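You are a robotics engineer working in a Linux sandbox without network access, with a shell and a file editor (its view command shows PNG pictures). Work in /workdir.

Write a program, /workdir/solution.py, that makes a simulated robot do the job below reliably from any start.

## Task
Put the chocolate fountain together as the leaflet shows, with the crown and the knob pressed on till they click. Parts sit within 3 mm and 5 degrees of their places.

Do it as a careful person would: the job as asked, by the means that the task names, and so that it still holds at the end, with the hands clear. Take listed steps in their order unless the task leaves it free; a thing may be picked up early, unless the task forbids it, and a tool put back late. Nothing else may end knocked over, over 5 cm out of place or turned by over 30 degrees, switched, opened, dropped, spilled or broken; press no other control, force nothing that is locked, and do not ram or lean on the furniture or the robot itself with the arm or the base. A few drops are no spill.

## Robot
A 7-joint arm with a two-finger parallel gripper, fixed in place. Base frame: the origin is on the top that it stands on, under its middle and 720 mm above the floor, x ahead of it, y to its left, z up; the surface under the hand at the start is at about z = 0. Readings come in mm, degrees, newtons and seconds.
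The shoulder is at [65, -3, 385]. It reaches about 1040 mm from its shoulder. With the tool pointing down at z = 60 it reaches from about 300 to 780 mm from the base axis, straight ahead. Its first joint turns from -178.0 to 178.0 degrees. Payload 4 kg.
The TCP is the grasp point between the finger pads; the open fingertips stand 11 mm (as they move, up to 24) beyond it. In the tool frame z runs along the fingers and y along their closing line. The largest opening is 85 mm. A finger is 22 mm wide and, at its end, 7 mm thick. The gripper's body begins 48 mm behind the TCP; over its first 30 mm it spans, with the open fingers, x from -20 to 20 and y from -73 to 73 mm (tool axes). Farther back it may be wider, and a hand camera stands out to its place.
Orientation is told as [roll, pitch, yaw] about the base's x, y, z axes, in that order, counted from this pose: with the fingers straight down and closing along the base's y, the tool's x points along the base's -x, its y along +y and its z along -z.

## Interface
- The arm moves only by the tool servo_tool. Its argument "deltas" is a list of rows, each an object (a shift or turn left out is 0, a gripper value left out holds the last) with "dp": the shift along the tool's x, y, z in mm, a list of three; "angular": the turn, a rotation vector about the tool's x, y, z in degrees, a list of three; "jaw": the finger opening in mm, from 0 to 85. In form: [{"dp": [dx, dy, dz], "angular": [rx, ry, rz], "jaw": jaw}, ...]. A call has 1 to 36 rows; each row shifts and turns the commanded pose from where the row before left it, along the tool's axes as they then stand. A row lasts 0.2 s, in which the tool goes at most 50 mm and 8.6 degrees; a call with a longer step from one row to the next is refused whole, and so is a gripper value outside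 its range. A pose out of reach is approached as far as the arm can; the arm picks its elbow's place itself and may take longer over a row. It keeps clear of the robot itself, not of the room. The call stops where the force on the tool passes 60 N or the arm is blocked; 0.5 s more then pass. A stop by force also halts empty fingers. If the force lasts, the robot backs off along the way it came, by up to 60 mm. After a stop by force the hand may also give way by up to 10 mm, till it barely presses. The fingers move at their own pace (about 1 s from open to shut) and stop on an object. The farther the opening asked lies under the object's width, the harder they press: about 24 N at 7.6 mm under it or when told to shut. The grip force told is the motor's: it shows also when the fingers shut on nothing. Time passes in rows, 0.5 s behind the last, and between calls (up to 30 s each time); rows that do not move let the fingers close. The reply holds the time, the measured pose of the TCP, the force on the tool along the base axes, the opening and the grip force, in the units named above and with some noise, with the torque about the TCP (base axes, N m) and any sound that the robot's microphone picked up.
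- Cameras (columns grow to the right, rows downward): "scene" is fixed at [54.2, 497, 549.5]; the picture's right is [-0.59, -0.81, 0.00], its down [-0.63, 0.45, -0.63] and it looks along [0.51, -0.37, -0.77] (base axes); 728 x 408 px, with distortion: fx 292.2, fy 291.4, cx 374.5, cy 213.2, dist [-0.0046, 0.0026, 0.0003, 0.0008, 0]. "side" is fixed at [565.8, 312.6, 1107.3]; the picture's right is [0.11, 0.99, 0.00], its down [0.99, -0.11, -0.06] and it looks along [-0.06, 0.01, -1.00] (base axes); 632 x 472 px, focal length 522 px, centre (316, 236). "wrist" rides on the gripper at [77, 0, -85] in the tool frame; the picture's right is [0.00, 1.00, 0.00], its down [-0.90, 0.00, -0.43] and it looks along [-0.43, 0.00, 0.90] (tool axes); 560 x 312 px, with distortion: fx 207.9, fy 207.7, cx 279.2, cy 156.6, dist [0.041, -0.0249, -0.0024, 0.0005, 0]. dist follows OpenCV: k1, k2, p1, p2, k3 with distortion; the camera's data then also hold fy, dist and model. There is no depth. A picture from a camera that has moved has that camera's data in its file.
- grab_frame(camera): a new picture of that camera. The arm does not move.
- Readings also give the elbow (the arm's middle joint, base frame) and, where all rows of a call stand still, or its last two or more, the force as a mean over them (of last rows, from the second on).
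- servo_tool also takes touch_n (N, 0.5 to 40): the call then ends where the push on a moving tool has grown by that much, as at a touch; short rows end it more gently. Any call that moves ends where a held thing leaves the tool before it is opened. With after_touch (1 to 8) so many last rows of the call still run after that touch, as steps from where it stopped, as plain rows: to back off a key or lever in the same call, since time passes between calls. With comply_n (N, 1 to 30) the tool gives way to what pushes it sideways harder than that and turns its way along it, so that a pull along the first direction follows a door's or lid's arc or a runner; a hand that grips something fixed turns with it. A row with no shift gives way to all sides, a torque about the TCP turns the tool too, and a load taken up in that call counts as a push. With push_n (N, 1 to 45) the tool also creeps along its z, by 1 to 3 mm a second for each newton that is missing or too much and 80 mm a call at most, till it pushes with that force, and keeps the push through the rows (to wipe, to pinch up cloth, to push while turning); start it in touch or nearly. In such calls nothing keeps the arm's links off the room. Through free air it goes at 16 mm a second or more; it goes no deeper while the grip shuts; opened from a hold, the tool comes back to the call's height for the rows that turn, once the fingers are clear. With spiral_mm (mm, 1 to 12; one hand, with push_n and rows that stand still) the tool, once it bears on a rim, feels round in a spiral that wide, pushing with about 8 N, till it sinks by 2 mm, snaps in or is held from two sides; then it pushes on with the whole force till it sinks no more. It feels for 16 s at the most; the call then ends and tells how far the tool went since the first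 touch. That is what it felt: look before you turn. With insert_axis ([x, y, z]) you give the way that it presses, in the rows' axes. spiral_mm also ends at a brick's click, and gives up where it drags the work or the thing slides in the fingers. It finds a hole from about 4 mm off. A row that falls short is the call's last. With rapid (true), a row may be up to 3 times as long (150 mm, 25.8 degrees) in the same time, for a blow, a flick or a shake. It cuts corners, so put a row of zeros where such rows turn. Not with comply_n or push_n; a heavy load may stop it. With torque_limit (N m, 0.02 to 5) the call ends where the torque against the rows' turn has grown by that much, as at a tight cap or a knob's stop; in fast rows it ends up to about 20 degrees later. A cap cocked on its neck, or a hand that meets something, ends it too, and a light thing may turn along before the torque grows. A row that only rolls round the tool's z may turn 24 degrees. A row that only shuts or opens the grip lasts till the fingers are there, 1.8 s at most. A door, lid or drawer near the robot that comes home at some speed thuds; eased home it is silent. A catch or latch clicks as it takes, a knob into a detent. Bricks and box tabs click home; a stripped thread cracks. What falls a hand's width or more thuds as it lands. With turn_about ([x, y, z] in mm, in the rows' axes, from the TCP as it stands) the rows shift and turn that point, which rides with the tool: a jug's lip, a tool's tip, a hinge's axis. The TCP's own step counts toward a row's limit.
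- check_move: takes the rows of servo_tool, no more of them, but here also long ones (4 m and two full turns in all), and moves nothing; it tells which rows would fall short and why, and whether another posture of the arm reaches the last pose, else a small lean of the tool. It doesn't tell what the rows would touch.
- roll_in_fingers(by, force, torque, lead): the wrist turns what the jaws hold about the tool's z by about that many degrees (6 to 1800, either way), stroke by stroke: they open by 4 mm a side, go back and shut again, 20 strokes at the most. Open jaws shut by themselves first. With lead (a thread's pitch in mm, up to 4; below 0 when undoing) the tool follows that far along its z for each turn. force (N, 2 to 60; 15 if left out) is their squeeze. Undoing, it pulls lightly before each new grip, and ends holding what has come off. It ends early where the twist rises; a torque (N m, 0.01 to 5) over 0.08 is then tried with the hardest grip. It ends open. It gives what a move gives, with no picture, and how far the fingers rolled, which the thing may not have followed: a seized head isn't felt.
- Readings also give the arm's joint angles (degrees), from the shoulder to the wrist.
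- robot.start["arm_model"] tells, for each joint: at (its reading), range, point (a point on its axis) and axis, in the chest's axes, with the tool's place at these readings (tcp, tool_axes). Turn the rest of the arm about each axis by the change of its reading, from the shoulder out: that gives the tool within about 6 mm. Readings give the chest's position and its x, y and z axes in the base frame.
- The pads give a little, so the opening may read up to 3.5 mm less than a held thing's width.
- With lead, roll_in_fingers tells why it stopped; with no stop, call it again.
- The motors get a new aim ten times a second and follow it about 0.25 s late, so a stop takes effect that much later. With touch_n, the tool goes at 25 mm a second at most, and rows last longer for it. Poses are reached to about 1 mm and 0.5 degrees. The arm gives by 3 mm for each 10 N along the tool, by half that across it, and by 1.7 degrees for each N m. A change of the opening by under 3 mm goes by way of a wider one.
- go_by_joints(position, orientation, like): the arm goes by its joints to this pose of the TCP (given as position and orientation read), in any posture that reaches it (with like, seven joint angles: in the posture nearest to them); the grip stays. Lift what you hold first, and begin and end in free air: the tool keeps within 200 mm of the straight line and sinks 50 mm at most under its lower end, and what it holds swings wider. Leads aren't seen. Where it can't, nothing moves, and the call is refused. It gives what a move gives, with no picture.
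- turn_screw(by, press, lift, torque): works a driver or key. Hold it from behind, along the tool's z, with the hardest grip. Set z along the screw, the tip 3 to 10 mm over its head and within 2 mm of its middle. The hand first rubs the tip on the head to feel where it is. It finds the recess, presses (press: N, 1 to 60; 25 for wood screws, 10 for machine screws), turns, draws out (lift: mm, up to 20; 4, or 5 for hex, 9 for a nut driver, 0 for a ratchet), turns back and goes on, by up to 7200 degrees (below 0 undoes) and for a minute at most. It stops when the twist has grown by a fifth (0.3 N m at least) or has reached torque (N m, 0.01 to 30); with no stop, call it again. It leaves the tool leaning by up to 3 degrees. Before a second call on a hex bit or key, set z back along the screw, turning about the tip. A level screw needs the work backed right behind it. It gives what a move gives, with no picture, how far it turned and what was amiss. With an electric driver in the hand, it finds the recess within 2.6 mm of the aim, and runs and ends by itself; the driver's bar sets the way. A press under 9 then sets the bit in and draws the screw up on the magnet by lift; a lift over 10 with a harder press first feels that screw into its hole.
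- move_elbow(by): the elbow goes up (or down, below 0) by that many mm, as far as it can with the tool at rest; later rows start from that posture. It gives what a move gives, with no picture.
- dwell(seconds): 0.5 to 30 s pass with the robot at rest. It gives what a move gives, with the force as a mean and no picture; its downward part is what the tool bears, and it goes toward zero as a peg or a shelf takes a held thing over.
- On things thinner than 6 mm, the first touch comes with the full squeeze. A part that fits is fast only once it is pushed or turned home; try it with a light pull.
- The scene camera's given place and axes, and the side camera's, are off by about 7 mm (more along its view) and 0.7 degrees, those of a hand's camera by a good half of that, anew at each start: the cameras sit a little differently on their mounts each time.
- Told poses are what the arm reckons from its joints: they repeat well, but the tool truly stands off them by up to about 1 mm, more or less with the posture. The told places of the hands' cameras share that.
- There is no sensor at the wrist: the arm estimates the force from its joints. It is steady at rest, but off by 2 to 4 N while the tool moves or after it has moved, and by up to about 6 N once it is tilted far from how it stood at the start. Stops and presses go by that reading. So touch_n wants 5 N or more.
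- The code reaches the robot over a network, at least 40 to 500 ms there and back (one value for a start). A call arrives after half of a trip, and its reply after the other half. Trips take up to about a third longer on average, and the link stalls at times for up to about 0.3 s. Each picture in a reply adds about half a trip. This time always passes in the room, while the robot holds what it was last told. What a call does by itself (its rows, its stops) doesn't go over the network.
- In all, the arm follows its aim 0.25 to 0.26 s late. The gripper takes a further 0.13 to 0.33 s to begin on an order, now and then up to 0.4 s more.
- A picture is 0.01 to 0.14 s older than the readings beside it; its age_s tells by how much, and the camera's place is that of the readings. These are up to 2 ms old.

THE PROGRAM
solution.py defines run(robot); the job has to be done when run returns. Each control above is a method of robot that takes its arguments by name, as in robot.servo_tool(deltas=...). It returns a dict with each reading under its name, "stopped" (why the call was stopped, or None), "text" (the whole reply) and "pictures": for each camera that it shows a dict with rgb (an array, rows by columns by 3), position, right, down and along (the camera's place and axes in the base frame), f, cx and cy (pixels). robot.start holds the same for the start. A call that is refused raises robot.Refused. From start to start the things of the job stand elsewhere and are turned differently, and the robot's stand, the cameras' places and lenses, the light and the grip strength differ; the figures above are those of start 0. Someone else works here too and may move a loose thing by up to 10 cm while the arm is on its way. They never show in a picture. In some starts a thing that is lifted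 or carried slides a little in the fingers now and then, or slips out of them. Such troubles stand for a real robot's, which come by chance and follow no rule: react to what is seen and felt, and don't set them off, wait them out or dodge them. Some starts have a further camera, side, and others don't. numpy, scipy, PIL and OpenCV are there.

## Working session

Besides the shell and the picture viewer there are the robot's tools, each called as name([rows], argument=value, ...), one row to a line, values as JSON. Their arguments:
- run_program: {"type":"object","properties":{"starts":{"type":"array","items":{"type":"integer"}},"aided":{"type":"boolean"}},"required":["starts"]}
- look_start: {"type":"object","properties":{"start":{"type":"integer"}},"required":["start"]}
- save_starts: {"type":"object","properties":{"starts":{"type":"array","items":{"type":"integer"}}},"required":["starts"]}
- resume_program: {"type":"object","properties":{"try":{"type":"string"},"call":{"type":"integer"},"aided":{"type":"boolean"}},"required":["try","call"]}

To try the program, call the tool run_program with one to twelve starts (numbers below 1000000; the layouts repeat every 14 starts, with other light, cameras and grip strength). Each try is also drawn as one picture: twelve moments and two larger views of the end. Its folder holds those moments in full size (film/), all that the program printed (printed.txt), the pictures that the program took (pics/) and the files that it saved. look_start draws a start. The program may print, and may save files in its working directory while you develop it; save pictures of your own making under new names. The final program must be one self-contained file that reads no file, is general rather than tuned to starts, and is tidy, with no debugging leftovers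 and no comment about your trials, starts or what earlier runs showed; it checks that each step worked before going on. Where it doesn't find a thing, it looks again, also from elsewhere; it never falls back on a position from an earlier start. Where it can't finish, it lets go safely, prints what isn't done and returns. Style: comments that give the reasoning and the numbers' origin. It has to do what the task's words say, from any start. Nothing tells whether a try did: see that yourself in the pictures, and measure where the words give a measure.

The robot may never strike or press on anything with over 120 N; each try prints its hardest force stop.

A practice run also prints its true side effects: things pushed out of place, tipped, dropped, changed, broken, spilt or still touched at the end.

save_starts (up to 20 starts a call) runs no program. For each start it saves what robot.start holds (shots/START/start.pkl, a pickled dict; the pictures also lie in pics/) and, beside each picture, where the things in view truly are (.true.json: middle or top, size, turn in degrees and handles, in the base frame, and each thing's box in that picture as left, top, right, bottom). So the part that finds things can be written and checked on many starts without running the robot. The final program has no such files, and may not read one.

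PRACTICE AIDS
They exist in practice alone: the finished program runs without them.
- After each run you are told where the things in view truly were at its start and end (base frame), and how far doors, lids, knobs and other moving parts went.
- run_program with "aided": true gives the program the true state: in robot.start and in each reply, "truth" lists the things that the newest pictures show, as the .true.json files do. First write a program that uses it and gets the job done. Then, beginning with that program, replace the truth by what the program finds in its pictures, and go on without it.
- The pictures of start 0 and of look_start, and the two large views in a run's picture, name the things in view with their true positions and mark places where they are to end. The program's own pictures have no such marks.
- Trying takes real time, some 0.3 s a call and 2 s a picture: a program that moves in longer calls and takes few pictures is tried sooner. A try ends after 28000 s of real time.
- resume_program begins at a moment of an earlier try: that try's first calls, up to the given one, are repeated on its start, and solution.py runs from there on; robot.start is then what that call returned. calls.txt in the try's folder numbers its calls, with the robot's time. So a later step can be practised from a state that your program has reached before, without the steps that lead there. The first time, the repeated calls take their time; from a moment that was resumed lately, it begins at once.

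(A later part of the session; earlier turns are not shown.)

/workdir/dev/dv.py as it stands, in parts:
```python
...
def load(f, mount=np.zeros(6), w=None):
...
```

View /workdir/runs/011_start0/film.png

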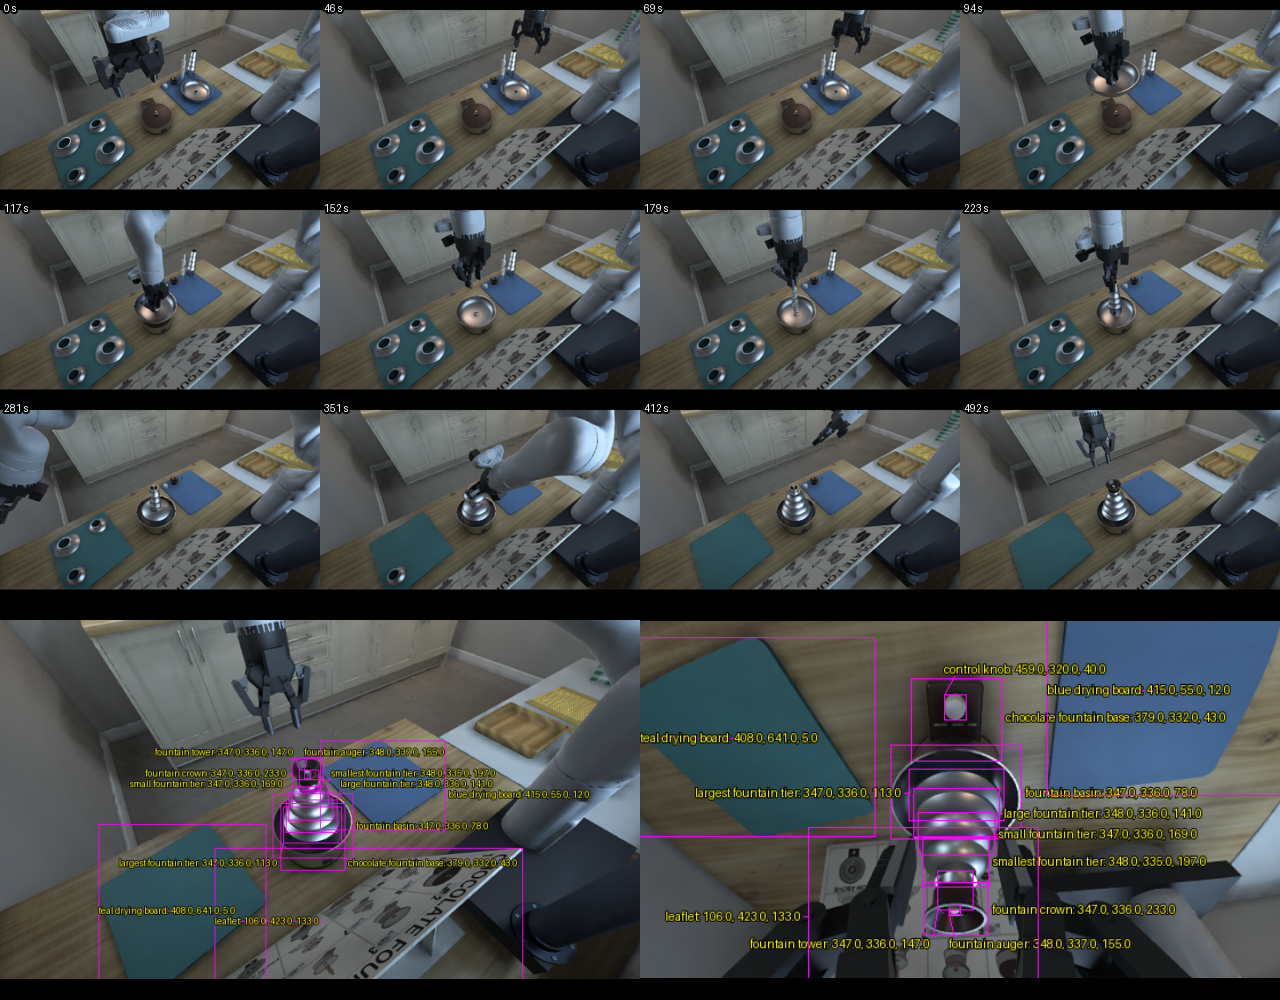

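```bash
cd /workdir; for s in 0 8 11 3; do echo == $s; grep -E 'GAP|HELD|TAKEN|HEARD|MOUNT|LOOK_FOR' runs/011_start$s/log.txt | cut -c1-120; done; ls runs/011_start0; cat runs/011_start0/printed.txt
```

```text
== 0
MOUNT [0.42 -1.37 0.96 -0.04 0.46 0.00]
MOUNT [0.60 -3.12 1.70 -0.27 0.39 -0.04]
TAKEN basin az 10 [0.3 0.0 29.1] tilt[-0.1 0.3]
   HELD [0.4 0.1 29.0] change [0.1 0.1 -0.1] [0.1 -0.7 -0.0]
   GAP 10.2 az 20 off [0.0 0.0 0.0] lateral [1.2 0.3]
   HELD [-0.0 0.2 29.1] change [-0.4 0.2 0.1] [-0.0 0.6 0.0]
   GAP 8.7 az 20 off [0.0 0.0 0.0] lateral [1.8 -0.1]
   HELD [0.5 0.1 29.2] change [0.5 -0.1 0.1] [0.0 0.1 0.0]
   GAP 8.6 az 20 off [0.9 0.3 0.0] lateral [2.7 -0.2]
   HELD [0.5 0.1 29.4] change [-0.0 0.0 0.2] [-0.0 -0.0 -0.0]
   GAP 7.5 az 20 off [-0.9 -0.3 0.0] lateral [2.8 -0.6]
   HELD [0.8 -0.0 29.6] change [0.4 -0.2 0.1] [-0.1 -0.0 -0.0]
   GAP -0.9 az 20 off [-0.3 0.9 0.0] lateral [2.2 -0.1]
TAKEN auger az 20 [-0.5 0.0 167.3] tilt[0.1 -0.1]
   HELD [-0.0 0.2 167.2] change [0.5 0.2 -0.1] [-0.0 0.2 -0.0]
   HELD [-0.9 0.1 167.0] change [-0.9 -0.1 -0.2] [0.0 -0.2 0.0]
   GAP -0.0 az 11.589757490756696 off [0.0 0.0 0.0] lateral [0.5 0.1]
TAKEN tower az 0 [-0.1 0.0 163.7] tilt[0.1 -0.0]
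   HELD [-0.3 -0.2 163.9] change [-0.2 -0.2 0.2] [0.0 -0.1 0.0]
   HELD [-0.3 -0.2 163.3] change [0.1 -0.0 -0.6] [0.0 0.1 0.0]
   HELD [-0.5 -0.3 163.4] change [-0.3 -0.2 0.1] [0.0 -0.2 -0.0]
   GAP 0.3 az 50 off [0.0 0.0 0.0] lateral [1.3 1.4]
TAKEN largest tier az 120 [-20.5 0.0 33.6] tilt[40.6 -0.0]
   HELD [-20.1 0.2 33.5] change [0.5 0.2 -0.0] [-0.0 -0.3 -0.0]
   HELD [-19.8 0.2 33.5] change [0.3 -0.0 -0.0] [-0.0 0.6 -0.0]
   GAP 1.0 az 90 off [0.0 0.0 0.0] lateral [-1.0 0.7]
TAKEN large tier az 60 [-21.5 0.0 33.7] tilt[40.5 -0.0]
   HELD [-20.9 0.2 34.0] change [0.6 0.2 0.3] [-0.0 -0.4 -0.0]
   HELD [-20.5 0.0 34.1] change [0.3 -0.1 0.1] [0.0 -0.0 0.0]
   GAP 0.8 az 90 off [0.0 0.0 0.0] lateral [0.6 -0.1]
TAKEN small tier az 40 [-20.7 0.0 34.7] tilt[40.5 0.1]
   HELD [-20.6 0.1 34.5] change [0.1 0.1 -0.2] [-0.0 -0.3 -0.0]
   HELD [-20.3 0.3 34.4] change [0.2 0.2 -0.1] [-0.0 -0.1 -0.0]
   GAP 0.7 az 10 off [0.0 0.0 0.0] lateral [0.3 0.0]
TAKEN smallest tier az 120 [-20.2 0.0 36.1] tilt[40.6 -0.0]
   HELD [-20.1 0.1 36.0] change [0.1 0.1 -0.1] [-0.0 -0.6 -0.0]
   HELD [-19.5 0.1 35.8] change [0.6 -0.1 -0.2] [-0.0 0.5 -0.0]
   GAP 0.7 az 10 off [0.0 0.0 0.0] lateral [1.0 -0.4]
TAKEN crown az 30 [-17.8 0.0 31.0] tilt[40.6 -0.2]
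   HELD [-17.5 -0.0 31.0] change [0.3 -0.0 -0.0] [0.0 0.1 0.0]
   HELD [-17.5 0.3 31.1] change [0.0 0.3 0.1] [0.0 -0.1 0.0]
      HEARD snap
   GAP 0.7 az 20 off [0.0 0.0 0.0] lateral [0.7 0.7]
TAKEN knob az 0 [1.0 0.0 29.1] tilt[-11.8 0.2]
   HELD [1.3 -0.1 28.5] change [0.3 -0.1 -0.6] [0.0 0.1 0.0]
   HELD [3.0 0.6 27.6] change [1.7 0.7 -0.9] [-0.1 0.7 0.0]
      HEARD snap
   GAP 0.9 az -8.410242509243318 off [0.0 0.0 0.0] lateral [1.7 -0.2]
== 8
MOUNT [-2.40 -1.27 -0.98 0.48 0.32 -0.37]
MOUNT [-3.24 -2.82 -0.91 0.29 0.40 -0.41]
TAKEN basin az 10 [-0.4 0.0 28.8] tilt[-0.2 0.2]
   HELD [-0.3 0.3 29.2] change [0.2 0.3 0.4] [0.0 -0.4 -0.0]
   GAP -0.6 az 20 off [0.0 0.0 0.0] lateral [0.5 0.5]
TAKEN auger az 10 [0.8 0.0 167.2] tilt[-0.1 0.1]
   HELD [2.8 -0.6 167.4] change [2.0 -0.6 0.2] [-0.0 0.6 0.0]
   HELD [1.9 -0.4 167.3] change [-0.8 0.1 -0.1] [-0.0 -0.3 0.0]
   GAP 1.5 az 14.382614839237334 off [0.0 0.0 0.0] lateral [0.1 0.2]
TAKEN tower az 0 [1.2 0.0 163.8] tilt[-0.1 -0.3]
   HELD [0.9 0.5 163.9] change [-0.2 0.5 0.1] [-0.1 -0.2 0.0]
   HELD [0.8 0.2 163.7] change [-0.1 -0.3 -0.3] [0.0 0.1 -0.0]
   HELD [1.4 0.4 163.9] change [0.6 0.1 0.2] [0.0 -0.0 0.0]
   GAP 0.1 az 50 off [0.0 0.0 0.0] lateral [1.0 1.1]
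TAKEN largest tier az 140 [-20.8 0.0 33.0] tilt[40.4 -0.0]
   HELD [-22.0 -0.3 33.5] change [-1.2 -0.3 0.5] [0.0 -1.0 0.0]
   HELD [-22.2 -0.1 33.7] change [-0.3 0.2 0.2] [-0.0 -0.7 -0.0]
   GAP 0.9 az 30 off [0.0 0.0 0.0] lateral [-0.6 -0.2]
TAKEN large tier az 60 [-20.6 0.0 34.3] tilt[40.8 0.2]
   HELD [-20.6 -0.4 33.7] change [-0.1 -0.4 -0.6] [0.0 -0.2 0.0]
   HELD [-19.8 -0.6 34.4] change [0.8 -0.2 0.7] [0.0 0.2 0.0]
   GAP 0.9 az 30 off [0.0 0.0 0.0] lateral [0.9 0.4]
TAKEN small tier az 30 [-21.2 0.0 34.8] tilt[40.4 -0.2]
   HELD [-19.6 -0.0 34.6] change [1.6 -0.0 -0.2] [-0.0 -0.2 -0.0]
   HELD [-19.4 -0.4 34.4] change [0.1 -0.4 -0.2] [0.0 0.0 0.0]
   GAP 1.4 az 30 off [0.0 0.0 0.0] lateral [0.4 0.7]
LOOK_FOR smallest tier
TAKEN smallest tier az 140 [-21.0 0.0 35.9] tilt[40.4 0.3]
   HELD [-19.9 -1.0 34.5] change [1.1 -1.0 -1.4] [-0.3 0.6 -0.3]
   HELD [-20.4 -0.5 35.4] change [-0.4 0.5 1.0] [-0.0 -0.7 -0.0]
   GAP 0.8 az 30 off [0.0 0.0 0.0] lateral [0.8 -0.2]
TAKEN crown az 40 [-17.8 0.0 31.0] tilt[40.2 0.1]
   HELD [-17.3 -0.3 31.4] change [0.5 -0.3 0.4] [0.0 0.1 0.0]
   HELD [-16.5 -0.4 30.6] change [0.8 -0.1 -0.8] [0.0 0.3 0.0]
      HEARD snap
   GAP 1.5 az 60 off [0.0 0.0 0.0] lateral [0.6 0.3]
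LOOK_FOR knob
LOOK_FOR knob
TAKEN knob az 0 [1.6 0.0 28.5] tilt[-12.3 -0.9]
   HELD [2.4 -0.3 27.1] change [0.8 -0.3 -1.4] [0.1 -2.8 0.0]
   HELD [2.1 -0.2 27.8] change [-0.3 0.1 0.7] [0.0 0.5 -0.0]
      HEARD snap
   GAP 1.1 az 4.382614839237334 off [0.0 0.0 0.0] lateral [1.9 0.4]
== 11
MOUNT [6.03 5.76 2.32 0.07 -0.35 0.21]
MOUNT [5.62 5.29 2.75 0.01 -0.37 0.19]
TAKEN basin az 10 [-0.1 0.0 29.2] tilt[0.0 0.1]
   HELD [0.2 -0.1 28.5] change [0.3 -0.1 -0.7] [-0.2 0.5 0.0]
   GAP 0.1 az 20 off [0.0 0.0 0.0] lateral [1.8 0.7]
LOOK_FOR auger
TAKEN auger az 20 [-0.3 0.0 167.3] tilt[0.1 -0.0]
   HELD [0.2 0.2 166.9] change [0.5 0.2 -0.4] [-0.1 0.3 -0.0]
   HELD [2.0 0.6 167.0] change [1.8 0.3 0.1] [-0.1 0.6 -0.0]
   GAP -0.4 az 16.819099013355363 off [0.0 0.0 0.0] lateral [0.8 0.9]
TAKEN tower az 0 [-1.4 0.0 164.2] tilt[0.5 -0.1]
   HELD [-2.0 0.4 164.3] change [-0.6 0.4 0.0] [0.0 -0.1 0.0]
   HELD [-1.7 0.5 164.2] change [0.3 0.1 -0.0] [0.0 0.1 0.0]
   HELD [-1.7 0.4 164.3] change [-0.0 -0.1 0.0] [-0.0 -0.0 0.0]
   GAP 0.0 az 50 off [0.0 0.0 0.0] lateral [0.0 -0.1]
TAKEN largest tier az 160 [-21.5 0.0 33.9] tilt[40.5 0.2]
   HELD [-21.4 -0.6 33.8] change [0.1 -0.6 -0.1] [0.1 -0.1 0.1]
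   HELD [-22.0 -0.2 34.0] change [-0.6 0.4 0.3] [-0.0 -0.2 -0.0]
   GAP -0.4 az 80 off [0.0 0.0 0.0] lateral [0.6 0.3]
TAKEN large tier az 60 [-20.4 0.0 34.4] tilt[40.5 -0.2]
   HELD [-20.2 0.4 35.1] change [0.2 0.4 0.7] [-0.0 0.1 -0.0]
   HELD [-20.2 0.3 35.0] change [-0.0 -0.0 -0.1] [0.0 -0.1 0.0]
   GAP -0.3 az 30 off [0.0 0.0 0.0] lateral [-0.3 0.7]
TAKEN small tier az 10 [-21.0 0.0 35.1] tilt[40.8 0.2]
   HELD [-19.8 0.4 34.9] change [1.2 0.4 -0.2] [-0.0 -0.1 -0.0]
   HELD [-20.1 0.4 35.6] change [-0.3 0.0 0.7] [0.0 0.2 0.0]
   GAP -0.2 az 30 off [0.0 0.0 0.0] lateral [0.6 0.4]
TAKEN smallest tier az 120 [-20.3 0.0 36.6] tilt[40.4 0.3]
   HELD [-20.0 0.3 36.7] change [0.4 0.3 0.1] [-0.0 0.1 -0.0]
   HELD [-20.0 0.5 36.5] change [-0.1 0.2 -0.2] [-0.0 0.1 -0.0]
   GAP 0.1 az 30 off [0.0 0.0 0.0] lateral [0.1 0.3]
TAKEN crown az 40 [-17.6 0.0 30.8] tilt[40.5 0.2]
   HELD [-17.6 -0.0 30.8] change [-0.1 -0.0 0.1] [0.0 0.2 0.0]
   HELD [-17.7 -0.2 30.7] change [-0.1 -0.2 -0.1] [0.0 -0.1 0.0]
      HEARD snap
   GAP 0.4 az 70 off [0.0 0.0 0.0] lateral [0.0 0.3]
TAKEN knob az 0 [0.8 0.0 29.3] tilt[-12.0 -0.2]
   HELD [1.6 0.6 28.4] change [0.8 0.6 -1.0] [-0.1 0.6 0.0]
   HELD [1.6 0.7 28.8] change [0.1 0.1 0.4] [-0.0 -0.2 0.0]
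      HEARD snap
   GAP -0.1 az -3.1809009866446445 off [0.0 0.0 0.0] lateral [0.9 0.3]
== 3
MOUNT [0.51 -0.53 -8.52 0.13 0.06 0.06]
MOUNT [0.39 -1.37 -7.65 0.01 0.00 0.04]
TAKEN basin az 10 [-0.3 0.0 29.2] tilt[-0.3 0.1]
   HELD [-0.5 0.6 29.4] change [-0.2 0.6 0.2] [-0.1 -0.3 -0.0]
   GAP -1.0 az 20 off [0.0 0.0 0.0] lateral [1.5 -0.7]
TAKEN auger az 20 [-0.8 0.0 167.1] tilt[-0.0 -0.1]
   HELD [-0.8 0.7 167.0] change [-0.0 0.7 -0.1] [-0.2 0.0 -0.0]
   HELD [-0.7 0.5 166.9] change [0.1 -0.2 -0.1] [0.1 0.0 -0.0]
   GAP -0.3 az 6.7387710780204735 off [0.0 0.0 0.0] lateral [0.9 0.5]
TAKEN tower az 0 [-0.1 0.0 164.1] tilt[0.1 0.1]
   HELD [-1.0 -0.1 164.1] change [-0.8 -0.1 0.0] [0.1 -0.0 0.0]
   HELD [-0.7 -0.1 164.3] change [0.3 -0.0 0.1] [-0.0 0.0 0.0]
   HELD [-1.3 0.2 164.1] change [-0.7 0.3 -0.2] [0.0 -0.1 -0.0]
   GAP -0.2 az 50 off [0.0 0.0 0.0] lateral [-0.3 0.3]
TAKEN largest tier az 130 [-21.1 0.0 33.3] tilt[40.7 0.1]
   HELD [-20.4 0.1 33.7] change [0.8 0.1 0.4] [-0.0 -0.3 -0.0]
   HELD [-20.6 0.2 33.9] change [-0.2 0.1 0.1] [0.0 -0.0 0.0]
   GAP -0.0 az 30 off [0.0 0.0 0.0] lateral [0.3 0.2]
TAKEN large tier az 60 [-20.9 0.0 34.3] tilt[40.7 -0.2]
   HELD [-20.3 0.5 34.6] change [0.6 0.5 0.3] [-0.0 -0.3 -0.0]
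   HELD [-19.5 0.6 34.0] change [0.8 0.1 -0.6] [0.0 0.4 -0.0]
   GAP 0.9 az 30 off [0.0 0.0 0.0] lateral [0.4 0.6]
LOOK_FOR small tier
TAKEN small tier az 50 [-20.1 0.0 35.6] tilt[40.3 -0.1]
   HELD [-19.0 0.5 35.8] change [1.1 0.5 0.2] [-0.0 -0.2 -0.0]
   HELD [-19.4 0.8 36.0] change [-0.4 0.4 0.2] [-0.0 -0.2 -0.0]
   GAP 0.4 az 30 off [0.0 0.0 0.0] lateral [0.0 0.2]
TAKEN smallest tier az 100 [-20.4 0.0 36.2] tilt[40.2 0.2]
   HELD [-19.1 0.0 36.8] change [1.3 0.0 0.6] [-0.0 -0.3 -0.0]
   HELD [-19.3 0.0 36.4] change [-0.2 -0.0 -0.3] [-0.0 -0.0 -0.0]
   GAP 0.5 az 30 off [0.0 0.0 0.0] lateral [0.4 0.6]
TAKEN crown az 40 [-17.4 0.0 30.8] tilt[40.6 -0.4]
   HELD [-17.6 0.6 30.6] change [-0.2 0.6 -0.1] [-0.0 -0.1 -0.0]
   HELD [-17.4 0.6 30.7] change [0.2 0.0 0.0] [-0.0 -0.2 -0.0]
      HEARD snap
   GAP 0.4 az 50 off [0.0 0.0 0.0] lateral [0.2 -0.2]
TAKEN knob az 10 [0.5 0.0 29.1] tilt[-11.7 0.0]
   HELD [1.8 0.5 27.2] change [1.3 0.5 -1.9] [0.0 0.3 -0.0]
   HELD [2.0 0.4 27.5] change [0.2 -0.1 0.3] [0.0 0.5 -0.0]
      HEARD snap
   GAP 0.5 az -3.261228921979523 off [0.0 0.0 0.0] lateral [1.8 0.4]
calls.txt
film
film.png
log.txt
meta.pkl
pics
printed.txt
solution.py
basin 10.2, basin 8.7, basin 8.6, basin 7.5, basin -0.9, auger -0.0, tower 0.3, largest 1.0, large t 0.8, small t 0.7, smalles 0.7, crown 0.7, knob 0.9 | calls 265 sim 492 real 629
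```

```bash
cd /workdir; awk '/TAKEN basin/,/FETCH auger/' runs/011_start0/log.txt | cut -c1-230; echo; for s in 8 11 3; do awk '/TAKEN basin/,/FETCH auger/' runs/011_start$s/log.txt | grep -E 'fit|GAP' | cut -c1-200; done
```

```text
TAKEN basin az 10 [0.3 0.0 29.1] tilt[-0.1 0.3]
  #35 t89 step[0.0 0.0 220.6] {'pace': 32} p[368.9 55.9 282.2] err[0.7 0.1 0.1] [0.0 -0.0 0.1] F[-0 -1 -1] w25.9  [40 11 34 121 -8 50 9]
  #36 t91 step[47.2 91.7 -0.1] {'pace': 32, 'jaw': None} p[416.5 148.2 281.5] err[0.4 0.6 -0.6] [0.0 -0.1 0.1] F[-1 -2 -2] w25.9  [45 20 30 109 -12 54 10]
  #37 LOOK
      fit base [37] q0.87 n70 sh0.40 [346.3 337.3 -0.8] tilt[0.0 0.0] d[-1.7 1.8 -0.0] yaw-8.4 TRUE[348.4 337.0] z[0.0, 85.0] yaw-9.0 tilt0
  #38 t94 step[-70.5 189.1 0.6] {'pace': 32, 'jaw': None} p[345.1 337.6 281.7] err[-0.9 0.3 -0.4] [0.1 -0.1 0.1] F[1 -1 -2] w25.9  [68 26 25 99 -13 58 -17]
  #39 t96 step[0.9 -0.3 -148.4] {'pace': 25, 'touch': None} p[346.3 336.0 133.4] err[0.3 -1.3 0.1] [0.1 -0.1 0.0] F[-0 -0 -1] w25.9  [62 41 19 108 -22 35 -10]
  #40 LOOK
      fit basin [40] q0.43 n137 sh0.66 [346.8 336.0 104.4] tilt[0.6 0.0] d[0.1 -0.0 0.1] TRUE[348.0 336.0] z[105.0, 142.0] yaw10.0 tilt0
      fit basin [40] q0.45 n135 sh0.65 [345.2 335.5 102.3] tilt[-0.0 -0.0] d[-1.4 -0.6 -2.1] TRUE[348.0 336.0] z[105.0, 142.0] yaw10.0 tilt0
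   HELD [0.4 0.1 29.0] change [0.1 0.1 -0.1] [0.1 -0.7 -0.0]
      fit base [40] q0.89 n16 sh0.09 [344.1 337.8 -0.8] tilt[0.0 0.0] d[-2.2 0.5 -0.0] yaw-8.8 TRUE[348.4 337.0] z[0.0, 85.0] yaw-9.0 tilt0
  #41 t99 step[-2.9 1.8 -15.2] {'pace': 4, 'touch': 7} p[343.4 338.1 118.1] err[0.0 0.3 -0.1] [-0.4 0.1 0.1] F[0 0 -2] w25.9  
  #42 t102 step[-0.0 -0.3 -35.9] {'pace': 3, 'touch': 7} p[344.5 338.1 98.4] err[1.1 0.3 16.2] [-0.1 -0.2 0.1] F[1 -2 1] w25.9 stopped in row 10: the force on the tool changed by as much  
   GAP 10.2 az 20 off [0.0 0.0 0.0] lateral [1.2 0.3]
  #43 t105 step[0.0 0.0 36.8] {'pace': 6} p[343.7 338.3 134.8] err[-0.8 0.2 -0.4] [0.1 0.0 0.0] F[0 -1 -2] w25.9  
  #44 t106 step[-0.3 -0.5 -1.6] {'pace': 25, 'touch': None} p[343.5 338.3 132.9] err[0.1 0.5 -0.3] [-0.1 -0.2 -0.4] F[-0 -1 -1] w25.9  
  #45 LOOK
      fit basin [45] q0.43 n137 sh0.66 [344.0 338.0 103.8] tilt[-0.8 -0.1] d[-0.4 -0.3 -0.1] TRUE[345.0 338.0] z[102.0, 143.0] yaw9.0 tilt1
      fit basin [45] q0.45 n137 sh0.66 [345.5 338.5 104.5] tilt[-1.4 -0.1] d[1.1 0.2 0.5] TRUE[345.0 338.0] z[102.0, 143.0] yaw9.0 tilt1
   HELD [-0.0 0.2 29.1] change [-0.4 0.2 0.1] [-0.0 0.6 0.0]
      fit base [45] q0.83 n17 sh0.09 [343.9 337.4 -0.8] tilt[0.0 0.0] d[-0.2 -0.4 -0.0] yaw-8.6 TRUE[348.4 337.0] z[0.0, 85.0] yaw-9.0 tilt0
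  #46 t108 step[0.3 -0.5 -14.6] {'pace': 4, 'touch': 7} p[342.9 337.3 118.3] err[-0.9 -0.5 -0.0] [0.1 -0.0 0.1] F[0 -0 -1] w25.9  
  #47 t109 step[0.9 0.5 -1.5] {'touch': 7} p[344.1 337.3 116.5] err[0.3 -0.5 -0.3] [0.1 0.1 0.1] F[1 -0 -0] w25.9  
  #48 t110 step[-0.3 0.5 -1.2] {'touch': 7} p[343.3 338.3 116.0] err[-0.5 0.5 0.7] [0.1 -0.0 0.1] F[0 -0 0] w25.9  
  #49 t113 step[0.5 -0.5 -33.7] {'pace': 3, 'touch': 7} p[345.5 337.8 97.0] err[1.7 0.0 14.7] [-0.2 -0.2 -0.2] F[3 -1 -1] w25.9 stopped in row 10: the force on the tool changed by as much  
   GAP 8.7 az 20 off [0.0 0.0 0.0] lateral [1.8 -0.1]
  #50 t116 step[0.0 0.0 38.3] {'pace': 6} p[344.1 338.5 134.8] err[-1.4 0.7 -0.5] [-0.0 0.6 0.1] F[0 -2 -3] w25.9  
  #51 t117 step[-0.3 -0.7 -1.5] {'pace': 25, 'touch': None} p[343.8 338.1 133.1] err[-0.0 0.3 -0.2] [-0.2 -0.2 -0.1] F[1 -1 -1] w25.9  
  #52 LOOK
      fit basin [52] q0.43 n137 sh0.66 [344.4 337.9 103.9] tilt[-0.3 0.1] d[0.4 0.3 -0.1] TRUE[345.0 338.0] z[103.0, 143.0] yaw10.0 tilt1
      fit basin [52] q0.45 n137 sh0.66 [345.9 338.4 104.5] tilt[-1.0 0.2] d[1.9 0.8 0.6] TRUE[345.0 338.0] z[103.0, 143.0] yaw10.0 tilt1
   HELD [0.5 0.1 29.2] change [0.5 -0.1 0.1] [0.0 0.1 0.0]
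      fit base [52] q0.88 n15 sh0.08 [343.8 336.9 -0.8] tilt[0.0 0.0] d[-0.1 -0.5 -0.0] yaw-8.4 TRUE[348.4 337.0] z[0.0, 85.0] yaw-9.0 tilt0
  #53 t120 step[0.6 -0.2 -14.7] {'pace': 4, 'touch': 7} p[344.1 337.4 118.7] err[-0.3 -0.5 0.3] [0.2 0.1 -0.1] F[1 -1 -1] w25.9  
  #54 t121 step[0.3 0.5 -1.8] {'touch': 7} p[344.8 338.2 116.8] err[0.4 0.3 -0.1] [0.2 0.1 -0.1] F[0 -2 -1] w25.9  
  #55 t122 step[-0.4 -0.3 -1.4] {'touch': 7} p[344.6 337.8 115.7] err[0.2 -0.1 0.3] [-0.2 -0.4 0.4] F[0 -0 -2] w25.9  
  #56 t125 step[-0.2 0.1 -33.3] {'pace': 3, 'touch': 7} p[346.0 337.3 97.0] err[1.6 -0.6 14.6] [0.1 -0.3 -0.2] F[1 -0 0] w25.9 stopped in row 10: the force on the tool changed by as much  
   GAP 8.6 az 20 off [0.9 0.3 0.0] lateral [2.7 -0.2]
  #57 t127 step[0.0 0.0 38.4] {'pace': 6} p[344.6 338.0 135.7] err[-1.4 0.7 0.3] [-0.3 0.3 0.0] F[1 0 -3] w25.9  
  #58 t128 step[-1.1 -0.5 -2.3] {'pace': 25, 'touch': None} p[342.9 337.2 133.8] err[-0.6 -0.3 0.4] [0.4 0.2 0.3] F[-1 -1 -2] w25.9  
  #59 LOOK
      fit basin [59] q0.41 n137 sh0.66 [343.3 337.3 104.4] tilt[0.2 -0.4] d[-0.0 -0.0 -0.2] TRUE[344.0 337.0] z[104.0, 142.0] yaw10.0 tilt0
      fit basin [59] q0.45 n137 sh0.66 [344.7 337.8 105.0] tilt[-0.4 -0.3] d[1.5 0.5 0.4] TRUE[344.0 337.0] z[104.0, 142.0] yaw10.0 tilt0
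   HELD [0.5 0.1 29.4] change [-0.0 0.0 0.2] [-0.0 -0.0 -0.0]
      fit base [59] q0.79 n16 sh0.09 [343.8 337.0 -0.8] tilt[0.0 0.0] d[-0.1 -0.3 -0.0] yaw-8.4 TRUE[348.4 337.0] z[0.0, 85.0] yaw-9.0 tilt0
  #60 t131 step[-0.5 -0.4 -15.2] {'pace': 4, 'touch': 7} p[342.5 337.0 117.6] err[0.1 0.2 -1.0] [-0.0 -0.1 -0.1] F[0 -0 -1] w25.9  
  #61 t134 step[-0.1 -0.2 -35.0] {'pace': 3, 'touch': 7} p[345.8 336.5 96.1] err[3.4 -0.3 13.5] [0.2 -0.7 -0.3] F[-0 0 -2] w25.6 stopped in row 11: the force on the tool changed by as much  
   GAP 7.5 az 20 off [-0.9 -0.3 0.0] lateral [2.8 -0.6]
  #62 t136 step[0.0 0.0 39.5] {'pace': 6} p[345.3 336.5 135.7] err[-0.5 0.0 0.1] [0.0 0.0 0.0] F[1 -0 -3] w25.6  
  #63 t137 step[-2.0 0.7 -2.1] {'pace': 25, 'touch': None} p[343.0 337.4 134.1] err[-0.3 0.2 0.5] [0.1 0.0 0.2] F[1 1 -2] w25.6  
  #64 LOOK
      fit basin [64] q0.43 n136 sh0.65 [343.8 337.6 104.5] tilt[0.0 0.0] d[0.3 0.3 -0.1] TRUE[345.0 338.0] z[104.0, 143.0] yaw6.0 tilt1
      fit basin [64] q0.44 n136 sh0.65 [343.7 337.6 104.6] tilt[0.1 0.4] d[0.2 0.3 -0.1] TRUE[345.0 338.0] z[104.0, 143.0] yaw6.0 tilt1
   HELD [0.8 -0.0 29.6] change [0.4 -0.2 0.1] [-0.1 -0.0 -0.0]
      fit base [64] q0.97 n13 sh0.07 [344.8 337.1 -0.8] tilt[0.0 0.0] d[1.0 0.1 0.0] yaw-8.5 TRUE[347.4 337.0] z[0.0, 85.0] yaw-9.0 tilt0
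  #65 t140 step[-0.3 0.4 -15.3] {'pace': 4, 'touch': 7} p[342.9 337.8 118.5] err[0.2 -0.0 -0.3] [-0.0 0.0 -0.3] F[0 1 -1] w25.6  
  #66 t144 step[-0.2 0.0 -35.7] {'pace': 3, 'touch': 7} p[345.1 336.7 87.9] err[2.4 -1.1 5.1] [0.1 -0.3 0.0] F[2 -2 -1] w25.6 stopped in row 14: the force on the tool changed by as much  
   GAP -0.9 az 20 off [-0.3 0.9 0.0] lateral [2.2 -0.1]
  #67 t145 step[0.0 0.0 2.5] {} p[345.0 336.7 89.9] err[-0.1 0.0 -0.5] [-0.1 -0.1 -0.0] F[3 -2 -1] w25.6  
  #68 grip 43.6 w44.5 g0.1 moved[0.0 0.1 0.3] F[0 -0 1]
  #69 t149 step[0.0 0.0 60.0] {'pace': 15} p[342.2 337.4 151.0] err[-2.8 0.6 0.8] [0.3 0.4 -0.1] F[1 0 -1] w44.5  
  #70 LOOK
      fit basin [70] q0.58 n165 sh0.83 [346.3 336.9 58.3] tilt[0.3 -0.1] d[2.5 -0.2 -0.9] TRUE[347.0 337.0] z[60.0, 96.0] yaw6.0 tilt0
FETCH auger

      fit base [37] q0.73 n92 sh0.53 [390.6 359.2 -0.7] tilt[0.0 0.0] d[-0.6 0.0 -0.1] yaw4.1 TRUE[392.1 358.8] z[0.0, 85.0] yaw4.0 tilt0
      fit basin [40] q0.47 n135 sh0.65 [390.6 359.8 104.0] tilt[0.4 0.1] d[0.3 -0.2 -0.4] TRUE[392.0 360.0] z[105.0, 141.0] yaw9.0 tilt0
      fit basin [40] q0.47 n137 sh0.66 [392.0 360.3 104.9] tilt[-0.2 0.0] d[1.7 0.3 0.5] TRUE[392.0 360.0] z[105.0, 141.0] yaw9.0 tilt0
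      fit base [40] q0.83 n18 sh0.10 [390.7 358.0 -0.8] tilt[0.0 0.0] d[0.1 -1.2 -0.0] yaw4.4 TRUE[392.1 358.8] z[0.0, 85.0] yaw4.0 tilt0
   GAP -0.6 az 20 off [0.0 0.0 0.0] lateral [0.5 0.5]
      fit basin [48] q0.56 n163 sh0.82 [391.1 358.5 59.6] tilt[0.2 -1.3] d[0.5 0.5 0.3] TRUE[391.0 359.0] z[60.0, 96.0] yaw8.0 tilt0
      fit base [37] q0.93 n24 sh0.14 [355.8 376.2 -0.5] tilt[0.0 0.0] d[-3.2 0.2 0.0] yaw-2.6 TRUE[359.0 376.7] z[0.0, 85.0] yaw-3.0 tilt0
      fit basin [40] q0.41 n129 sh0.62 [356.0 376.2 104.6] tilt[-0.5 -0.0] d[0.3 0.2 0.7] TRUE[357.0 376.0] z[105.0, 141.0] yaw10.0 tilt0
      fit basin [40] q0.41 n127 sh0.61 [356.4 376.5 104.7] tilt[0.7 0.6] d[0.6 0.4 0.7] TRUE[357.0 376.0] z[105.0, 141.0] yaw10.0 tilt0
      fit base [40] q0.91 n5 sh0.03 [355.8 376.1 -0.5] tilt[0.0 0.0] d[-0.0 -0.2 0.0] yaw-2.7 TRUE[359.0 376.7] z[0.0, 85.0] yaw-3.0 tilt0
   GAP 0.1 az 20 off [0.0 0.0 0.0] lateral [1.8 0.7]
      fit basin [47] q0.59 n159 sh0.80 [357.3 376.1 58.3] tilt[0.2 0.2] d[1.5 -0.1 -1.1] TRUE[358.0 377.0] z[60.0, 96.0] yaw9.0 tilt0
      fit base [37] q0.82 n85 sh0.50 [388.1 368.5 -0.4] tilt[0.0 0.0] d[-1.0 0.4 -0.0] yaw-4.3 TRUE[389.1 368.2] z[0.0, 85.0] yaw-4.0 tilt0
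      fit basin [40] q0.47 n134 sh0.65 [388.4 368.0 104.7] tilt[0.4 0.1] d[-0.0 -0.7 -0.2] TRUE[389.0 369.0] z[106.0, 142.0] yaw18.0 tilt0
      fit basin [40] q0.42 n134 sh0.65 [388.8 369.0 105.1] tilt[-0.2 0.3] d[0.4 0.3 0.3] TRUE[389.0 369.0] z[106.0, 142.0] yaw18.0 tilt0
      fit base [40] q0.88 n23 sh0.12 [385.9 368.9 -0.4] tilt[0.0 0.0] d[-2.1 0.5 0.0] yaw-4.5 TRUE[389.1 368.2] z[0.0, 85.0] yaw-4.0 tilt0
   GAP -1.0 az 20 off [0.0 0.0 0.0] lateral [1.5 -0.7]
      fit basin [46] q0.60 n161 sh0.81 [387.7 368.5 58.7] tilt[0.1 0.1] d[1.8 -0.4 -0.9] TRUE[388.0 369.0] z[60.0, 96.0] yaw18.0 tilt0
```

```bash
cd /workdir; awk '/FETCH auger/,/FETCH tower/' runs/011_start8/log.txt | cut -c1-200; cat > dev/yaw.py <<'E'
import pickle,sys
for d in sys.argv[2:]:
    m=pickle.load(open(d+'/meta.pkl','rb'))
    print(d, [(x['n'],t['yaw']) for x in m for t in x['truth'] if t['name']==sys.argv[1]])
E
python3 dev/yaw.py 'fountain auger' runs/011_start*
```

```text
FETCH auger
  #50 t106 step[0.0 0.0 127.6] {'pace': 48} p[390.5 358.9 278.4] err[0.3 -0.1 0.4] [0.1 -0.1 0.0] F[0 0 -2] w44.5  [65 32 27 90 -15 61 -14]
  #51 t108 step[118.9 -327.0 -0.4] {'pace': 48, 'jaw': 85} p[509.0 31.7 277.4] err[-0.4 -0.2 -0.6] [0.3 0.2 0.3] F[-0 0 -0] w85.3  [26 29 33 98 -18 59 23]
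  #52 LOOK
      fit auger [52] q0.66 n42 sh1.00 [509.1 32.4 8.0] tilt[0.0 0.0] d[-0.2 0.5 0.0] TRUE[510.0 32.0] z[9.0, 175.0] yaw0.0 tilt0
      fit auger [52] q0.56 n42 sh1.00 [505.6 31.7 -0.6] tilt[0.0 0.0] d[-3.8 -0.3 0.1] TRUE[510.0 32.0] z[9.0, 175.0] yaw0.0 tilt0
      fit auger [52] q0.69 n42 sh1.00 [509.0 32.2 9.8] tilt[0.3 0.1] d[-0.4 0.3 1.7] TRUE[510.0 32.0] z[9.0, 175.0] yaw0.0 tilt0
      fit tower [52] q0.47 n149 sh1.00 [510.0 -38.5 7.9] tilt[0.0 0.0] d[0.7 0.6 -0.1] TRUE[510.0 -39.0] z[9.0, 174.0] yaw0.0 tilt0
      fit tower [52] q0.34 n146 sh1.00 [508.7 -41.1 -0.6] tilt[0.0 0.0] d[-0.6 -2.0 0.1] TRUE[510.0 -39.0] z[9.0, 174.0] yaw0.0 tilt0
      fit tower [52] q0.48 n150 sh1.00 [510.1 -38.6 6.6] tilt[-0.2 -0.2] d[0.7 0.5 -1.4] TRUE[510.0 -39.0] z[9.0, 174.0] yaw0.0 tilt0
      fit auger [52] q0.66 n42 sh1.00 [509.1 32.4 8.0] tilt[0.0 0.0] d[-0.0 0.0 0.0] TRUE[510.0 32.0] z[9.0, 175.0] yaw0.0 tilt0
      fit auger [52] q0.53 n42 sh1.00 [505.5 32.2 -0.6] tilt[0.0 0.0] d[-3.6 -0.1 0.1] TRUE[510.0 32.0] z[9.0, 175.0] yaw0.0 tilt0
      fit auger [52] q0.67 n42 sh1.00 [508.9 32.4 9.5] tilt[0.3 0.1] d[-0.2 -0.0 1.5] TRUE[510.0 32.0] z[9.0, 175.0] yaw0.0 tilt0
  #53 t111 step[0.1 0.7 -52.4] {'jaw': 27.6} p[508.6 31.9 224.7] err[-0.5 -0.5 -0.3] [-0.0 0.2 -0.2] F[1 -0 0] w27.5  
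  #54 LOOK
      fit auger [54] q0.69 n48 sh1.00 [509.4 32.4 8.1] tilt[0.0 0.0] d[0.2 0.0 0.1] TRUE[510.0 32.0] z[9.0, 175.0] yaw0.0 tilt0
      fit auger [54] q0.39 n46 sh1.00 [511.7 33.0 -0.7] tilt[0.0 0.0] d[2.6 0.6 -0.0] TRUE[510.0 32.0] z[9.0, 175.0] yaw0.0 tilt0
      fit auger [54] q0.71 n48 sh1.00 [510.2 32.6 10.1] tilt[0.1 0.0] d[1.1 0.2 2.1] TRUE[510.0 32.0] z[9.0, 175.0] yaw0.0 tilt0
      fit auger [52, 54] q0.68 n90 sh1.00 [509.3 32.4 8.1] tilt[0.0 0.0] d[-0.1 -0.0 0.1] TRUE[510.0 32.0] z[9.0, 175.0] yaw0.0 tilt0
      fit auger [52, 54] q0.36 n88 sh1.00 [509.7 32.7 -0.7] tilt[0.0 0.0] d[0.3 0.2 0.0] TRUE[510.0 32.0] z[9.0, 175.0] yaw0.0 tilt0
      fit auger [52, 54] q0.68 n90 sh1.00 [509.6 32.3 9.2] tilt[0.1 0.1] d[0.2 -0.1 1.2] TRUE[510.0 32.0] z[9.0, 175.0] yaw0.0 tilt0
  #55 t114 step[0.7 0.5 -37.6] {'pace': 10, 'touch': 10} p[509.7 33.7 187.1] err[0.4 1.3 0.0] [-0.2 -0.2 -0.2] F[-0 -1 1] w27.5  
  #56 t116 step[-0.4 -1.3 -12.0] {'pace': 5, 'touch': 10} p[509.5 32.4 175.0] err[0.2 -0.0 -0.1] [-0.3 -0.2 -0.1] F[1 -1 0] w27.5  
  #57 LOOK
      fit auger [57] q0.72 n64 sh1.00 [509.4 32.4 8.3] tilt[0.0 0.0] d[0.2 0.0 0.3] TRUE[510.0 32.0] z[9.0, 175.0] yaw0.0 tilt0
      fit auger [57] q0.48 n62 sh1.00 [508.3 32.1 -0.7] tilt[0.0 0.0] d[-1.0 -0.4 0.0] TRUE[510.0 32.0] z[9.0, 175.0] yaw0.0 tilt0
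      fit auger [57] q0.75 n64 sh1.00 [510.0 32.4 8.8] tilt[-0.0 0.1] d[0.7 -0.0 0.7] TRUE[510.0 32.0] z[9.0, 175.0] yaw0.0 tilt0
      fit auger [54, 57] q0.71 n112 sh1.00 [509.5 32.4 8.3] tilt[0.0 0.0] d[0.1 0.0 0.3] TRUE[510.0 32.0] z[9.0, 175.0] yaw0.0 tilt0
      fit auger [54, 57] q0.45 n110 sh1.00 [509.2 32.3 -0.5] tilt[0.0 0.0] d[-0.2 -0.1 0.2] TRUE[510.0 32.0] z[9.0, 175.0] yaw0.0 tilt0
      fit auger [54, 57] q0.73 n112 sh1.00 [509.9 32.4 8.8] tilt[-0.0 0.0] d[0.5 0.0 0.6] TRUE[510.0 32.0] z[9.0, 175.0] yaw0.0 tilt0
  #58 grip 0 w9.5 g38.6 moved[-0.4 -0.5 0.5] F[0 -1 -0]
  #59 t120 step[0.0 0.0 25.0] {'pace': 8} p[509.7 32.1 200.5] err[0.6 0.2 0.0] [0.0 -0.1 -0.0] F[-0 -1 -2] w9.5  
TAKEN auger az 10 [0.8 0.0 167.2] tilt[-0.1 0.1]
  #60 t122 step[0.0 0.0 219.7] {'pace': 32} p[508.2 30.9 420.8] err[-1.5 -1.2 0.6] [-0.0 0.1 0.0] F[0 -1 -2] w9.5  [28 21 36 81 -12 82 18]
  #61 t125 step[-118.1 327.3 -0.6] {'pace': 32, 'jaw': None} p[391.6 359.1 419.6] err[1.5 0.9 -0.6] [0.1 -0.1 -0.3] F[1 -1 -0] w9.5  [62 26 25 73 -10 84 -24]
  #62 t127 step[-1.5 -0.9 -111.2] {'pace': 25, 'touch': None} p[389.6 357.6 308.6] err[-0.5 -0.6 0.2] [0.1 -0.1 0.1] F[0 -1 0] w9.5  [63 30 24 87 -13 66 -21]
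  #63 LOOK
      fit auger [63] q0.54 n43 sh0.67 [391.4 358.5 141.1] tilt[-0.4 -0.3] d[1.1 0.7 -0.3] TRUE[391.0 358.0] z[141.0, 307.0] yaw1.0 tilt0
      fit auger [63] q0.59 n44 sh0.67 [392.1 358.8 141.2] tilt[-0.7 -0.2] d[1.8 1.0 -0.2] TRUE[391.0 358.0] z[141.0, 307.0] yaw1.0 tilt0
   HELD [2.8 -0.6 167.4] change [2.0 -0.6 0.2] [-0.0 0.6 0.0]
      fit basin [63] q0.43 n177 sh0.90 [392.1 359.7 59.7] tilt[0.0 0.0] d[1.4 1.6 0.4] TRUE[391.0 359.0] z[60.0, 96.0] yaw8.0 tilt0
  #64 t130 step[2.0 1.5 -46.0] {'pace': 25, 'touch': 8} p[391.5 359.4 262.5] err[-0.1 0.3 -0.1] [0.0 -0.3 0.1] F[-1 0 1] w9.5  
  #65 LOOK
      fit auger [65] q0.62 n42 sh0.66 [392.2 359.7 95.2] tilt[-0.1 0.1] d[-0.8 -0.3 0.1] TRUE[392.0 359.0] z[95.0, 261.0] yaw1.0 tilt0
      fit auger [65] q0.62 n42 sh0.66 [392.1 359.7 94.8] tilt[-0.1 0.0] d[-0.9 -0.4 -0.3] TRUE[392.0 359.0] z[95.0, 261.0] yaw1.0 tilt0
   HELD [1.9 -0.4 167.3] change [-0.8 0.1 -0.1] [-0.0 -0.3 0.0]
      fit basin [65] q0.49 n169 sh0.86 [391.8 359.4 59.9] tilt[0.0 0.0] d[-0.3 -0.2 0.6] TRUE[391.0 359.0] z[60.0, 96.0] yaw8.0 tilt0
  #66 t132 step[-0.2 -0.5 -5.9] {'pace': 4, 'touch': 7} p[391.9 359.1 256.7] err[0.6 0.2 0.1] [-0.3 0.6 0.1] F[1 -1 -0] w9.5  
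  #67 t133 step[-0.6 -0.2 -1.6] {'touch': 7} p[391.2 359.6 255.7] err[-0.1 0.7 0.6] [-0.1 -0.1 0.1] F[2 -1 -1] w9.5  
  #68 t134 step[0.1 -0.7 -2.1] {'touch': 7} p[391.7 358.2 252.9] err[0.4 -0.7 -0.7] [0.4 -0.3 -0.4] F[-0 0 -1] w9.5  
  #69 t136 step[-0.4 0.7 -20.3] {'pace': 3, 'touch': 7} p[391.6 359.1 240.1] err[0.3 0.2 7.5] [0.0 0.1 -0.2] F[1 -1 0] w9.5 stopped in row 8: the force on the tool changed by as much a 
   GAP 1.5 az 14.382614839237334 off [0.0 0.0 0.0] lateral [0.1 0.2]
  #70 t137 step[0.0 0.0 2.5] {} p[391.6 359.0 242.7] err[0.0 -0.1 0.1] [0.0 0.0 0.0] F[0 0 -1] w9.5  
  #71 grip 27.6 w27.5 g0.0 moved[-0.1 -1.1 -0.4] F[0 -1 -1]
  #72 t141 step[0.0 0.0 60.0] {'pace': 15} p[390.9 358.7 302.7] err[-0.6 0.8 0.4] [-0.0 0.0 0.1] F[-0 -1 -1] w27.5  
  #73 LOOK
      fit auger [73] q0.67 n48 sh1.00 [392.5 359.3 71.8] tilt[-0.6 -0.0] d[0.8 -0.1 0.6] TRUE[392.0 359.0] z[72.0, 238.0] yaw0.0 tilt0
FETCH tower
runs/011_start0 [(3, 90.0), (6, 90.0), (8, 90.0), (10, 90.0), (12, 90.0), (15, 90.0), (19, 90.0), (23, 90.0), (27, 90.0), (29, 90.0), (32, 90.0), (37, 90.0), (40, 90.0), (45, 90.0), (52, 90.0), (59, 90.0), (64, 90.0), (70, 90.0), (74, 90.0), (76, 90.0), (79, 90.0), (85, 82.0), (87, 82.0), (93, 84.0), (96, 84.0), (98, 84.0), (101, 84.0), (107, 84.0), (109, 84.0), (111, 84.0), (118, 84.0), (121, 84.0), (123, 84.0), (126, 84.0), (132, 84.0), (134, 84.0), (141, 84.0), (145, 84.0), (147, 84.0), (150, 84.0), (156, 84.0), (158, 84.0), (166, 84.0), (170, 84.0), (172, 84.0), (175, 84.0), (181, 84.0), (183, 84.0), (191, 84.0), (195, 84.0), (197, 84.0), (200, 84.0), (206, 84.0), (208, 84.0), (216, 84.0), (219, 84.0), (221, 84.0), (224, 84.0), (230, 84.0), (232, 84.0), (240, 84.0), (243, 84.0), (245, 84.0), (248, 84.0), (254, 84.0), (256, 84.0), (264, 84.0)]
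runs/011_start11 [(3, 90.0), (6, 90.0), (8, 90.0), (10, 90.0), (12, 90.0), (15, 90.0), (19, 90.0), (23, 90.0), (27, 90.0), (29, 90.0), (32, 90.0), (37, 90.0), (40, 90.0), (47, 90.0), (51, 90.0), (53, 90.0), (56, 90.0), (59, 90.0), (62, 90.0), (64, 90.0), (67, 90.0), (73, 87.0), (75, 87.0), (83, 90.0), (86, 90.0), (88, 90.0), (91, 90.0), (97, 90.0), (99, 90.0), (101, 90.0), (109, 89.0), (112, 89.0), (114, 89.0), (117, 89.0), (123, 89.0), (125, 89.0), (131, 89.0), (135, 89.0), (137, 89.0), (140, 89.0), (146, 89.0), (148, 89.0), (154, 89.0), (158, 89.0), (160, 89.0), (163, 89.0), (169, 89.0), (171, 89.0), (179, 89.0), (183, 89.0), (185, 89.0), (188, 89.0), (194, 89.0), (196, 89.0), (204, 89.0), (207, 89.0), (209, 89.0), (212, 89.0), (218, 89.0), (220, 89.0), (227, 89.0), (230, 89.0), (232, 89.0), (235, 89.0), (242, 89.0), (244, 89.0), (251, 89.0)]
runs/011_start3 [(3, 99.0), (6, 99.0), (8, 99.0), (10, 99.0), (12, 99.0), (15, 99.0), (19, 99.0), (23, 99.0), (27, 99.0), (29, 99.0), (32, 99.0), (37, 99.0), (40, 99.0), (46, 99.0), (50, 99.0), (52, 99.0), (55, 99.0), (62, 85.0), (64, 85.0), (70, 83.0), (73, 83.0), (75, 83.0), (78, 83.0), (84, 83.0), (86, 83.0), (88, 83.0), (96, 83.0), (99, 83.0), (101, 83.0), (104, 83.0), (110, 83.0), (112, 83.0), (120, 83.0), (124, 83.0), (126, 83.0), (129, 83.0), (135, 83.0), (137, 83.0), (145, 83.0), (149, 83.0), (151, 83.0), (154, 83.0), (157, 83.0), (159, 83.0), (162, 83.0), (168, 83.0), (170, 83.0), (176, 83.0), (180, 83.0), (182, 83.0), (185, 83.0), (191, 83.0), (193, 83.0), (199, 83.0), (202, 83.0), (204, 83.0), (207, 83.0), (213, 83.0), (215, 83.0), (222, 83.0), (225, 83.0), (227, 83.0), (230, 83.0), (236, 83.0), (238, 83.0), (246, 83.0)]
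runs/011_start8 [(3, 90.0), (6, 90.0), (8, 90.0), (10, 90.0), (12, 90.0), (15, 90.0), (19, 90.0), (23, 90.0), (27, 90.0), (29, 90.0), (32, 90.0), (37, 90.0), (40, 90.0), (48, 90.0), (52, 90.0), (54, 90.0), (57, 90.0), (63, 91.0), (65, 91.0), (73, 90.0), (76, 90.0), (78, 90.0), (81, 90.0), (87, 90.0), (89, 90.0), (91, 90.0), (98, 90.0), (101, 90.0), (103, 90.0), (106, 90.0), (113, 90.0), (115, 90.0), (123, 90.0), (127, 90.0), (129, 90.0), (132, 90.0), (138, 90.0), (140, 90.0), (148, 90.0), (152, 90.0), (154, 90.0), (157, 90.0), (163, 90.0), (165, 90.0), (171, 90.0), (175, 90.0), (177, 90.0), (180, 90.0), (183, 90.0), (185, 90.0), (188, 90.0), (194, 90.0), (196, 90.0), (202, 90.0), (205, 90.0), (207, 90.0), (210, 90.0), (216, 90.0), (218, 90.0), (226, 90.0), (229, 90.0), (231, 90.0), (234, 90.0), (237, 90.0), (240, 90.0), (242, 90.0), (245, 90.0), (248, 90.0), (251, 90.0), (253, 90.0), (256, 90.0), (262, 90.0), (264, 90.0), (272, 90.0)]
```

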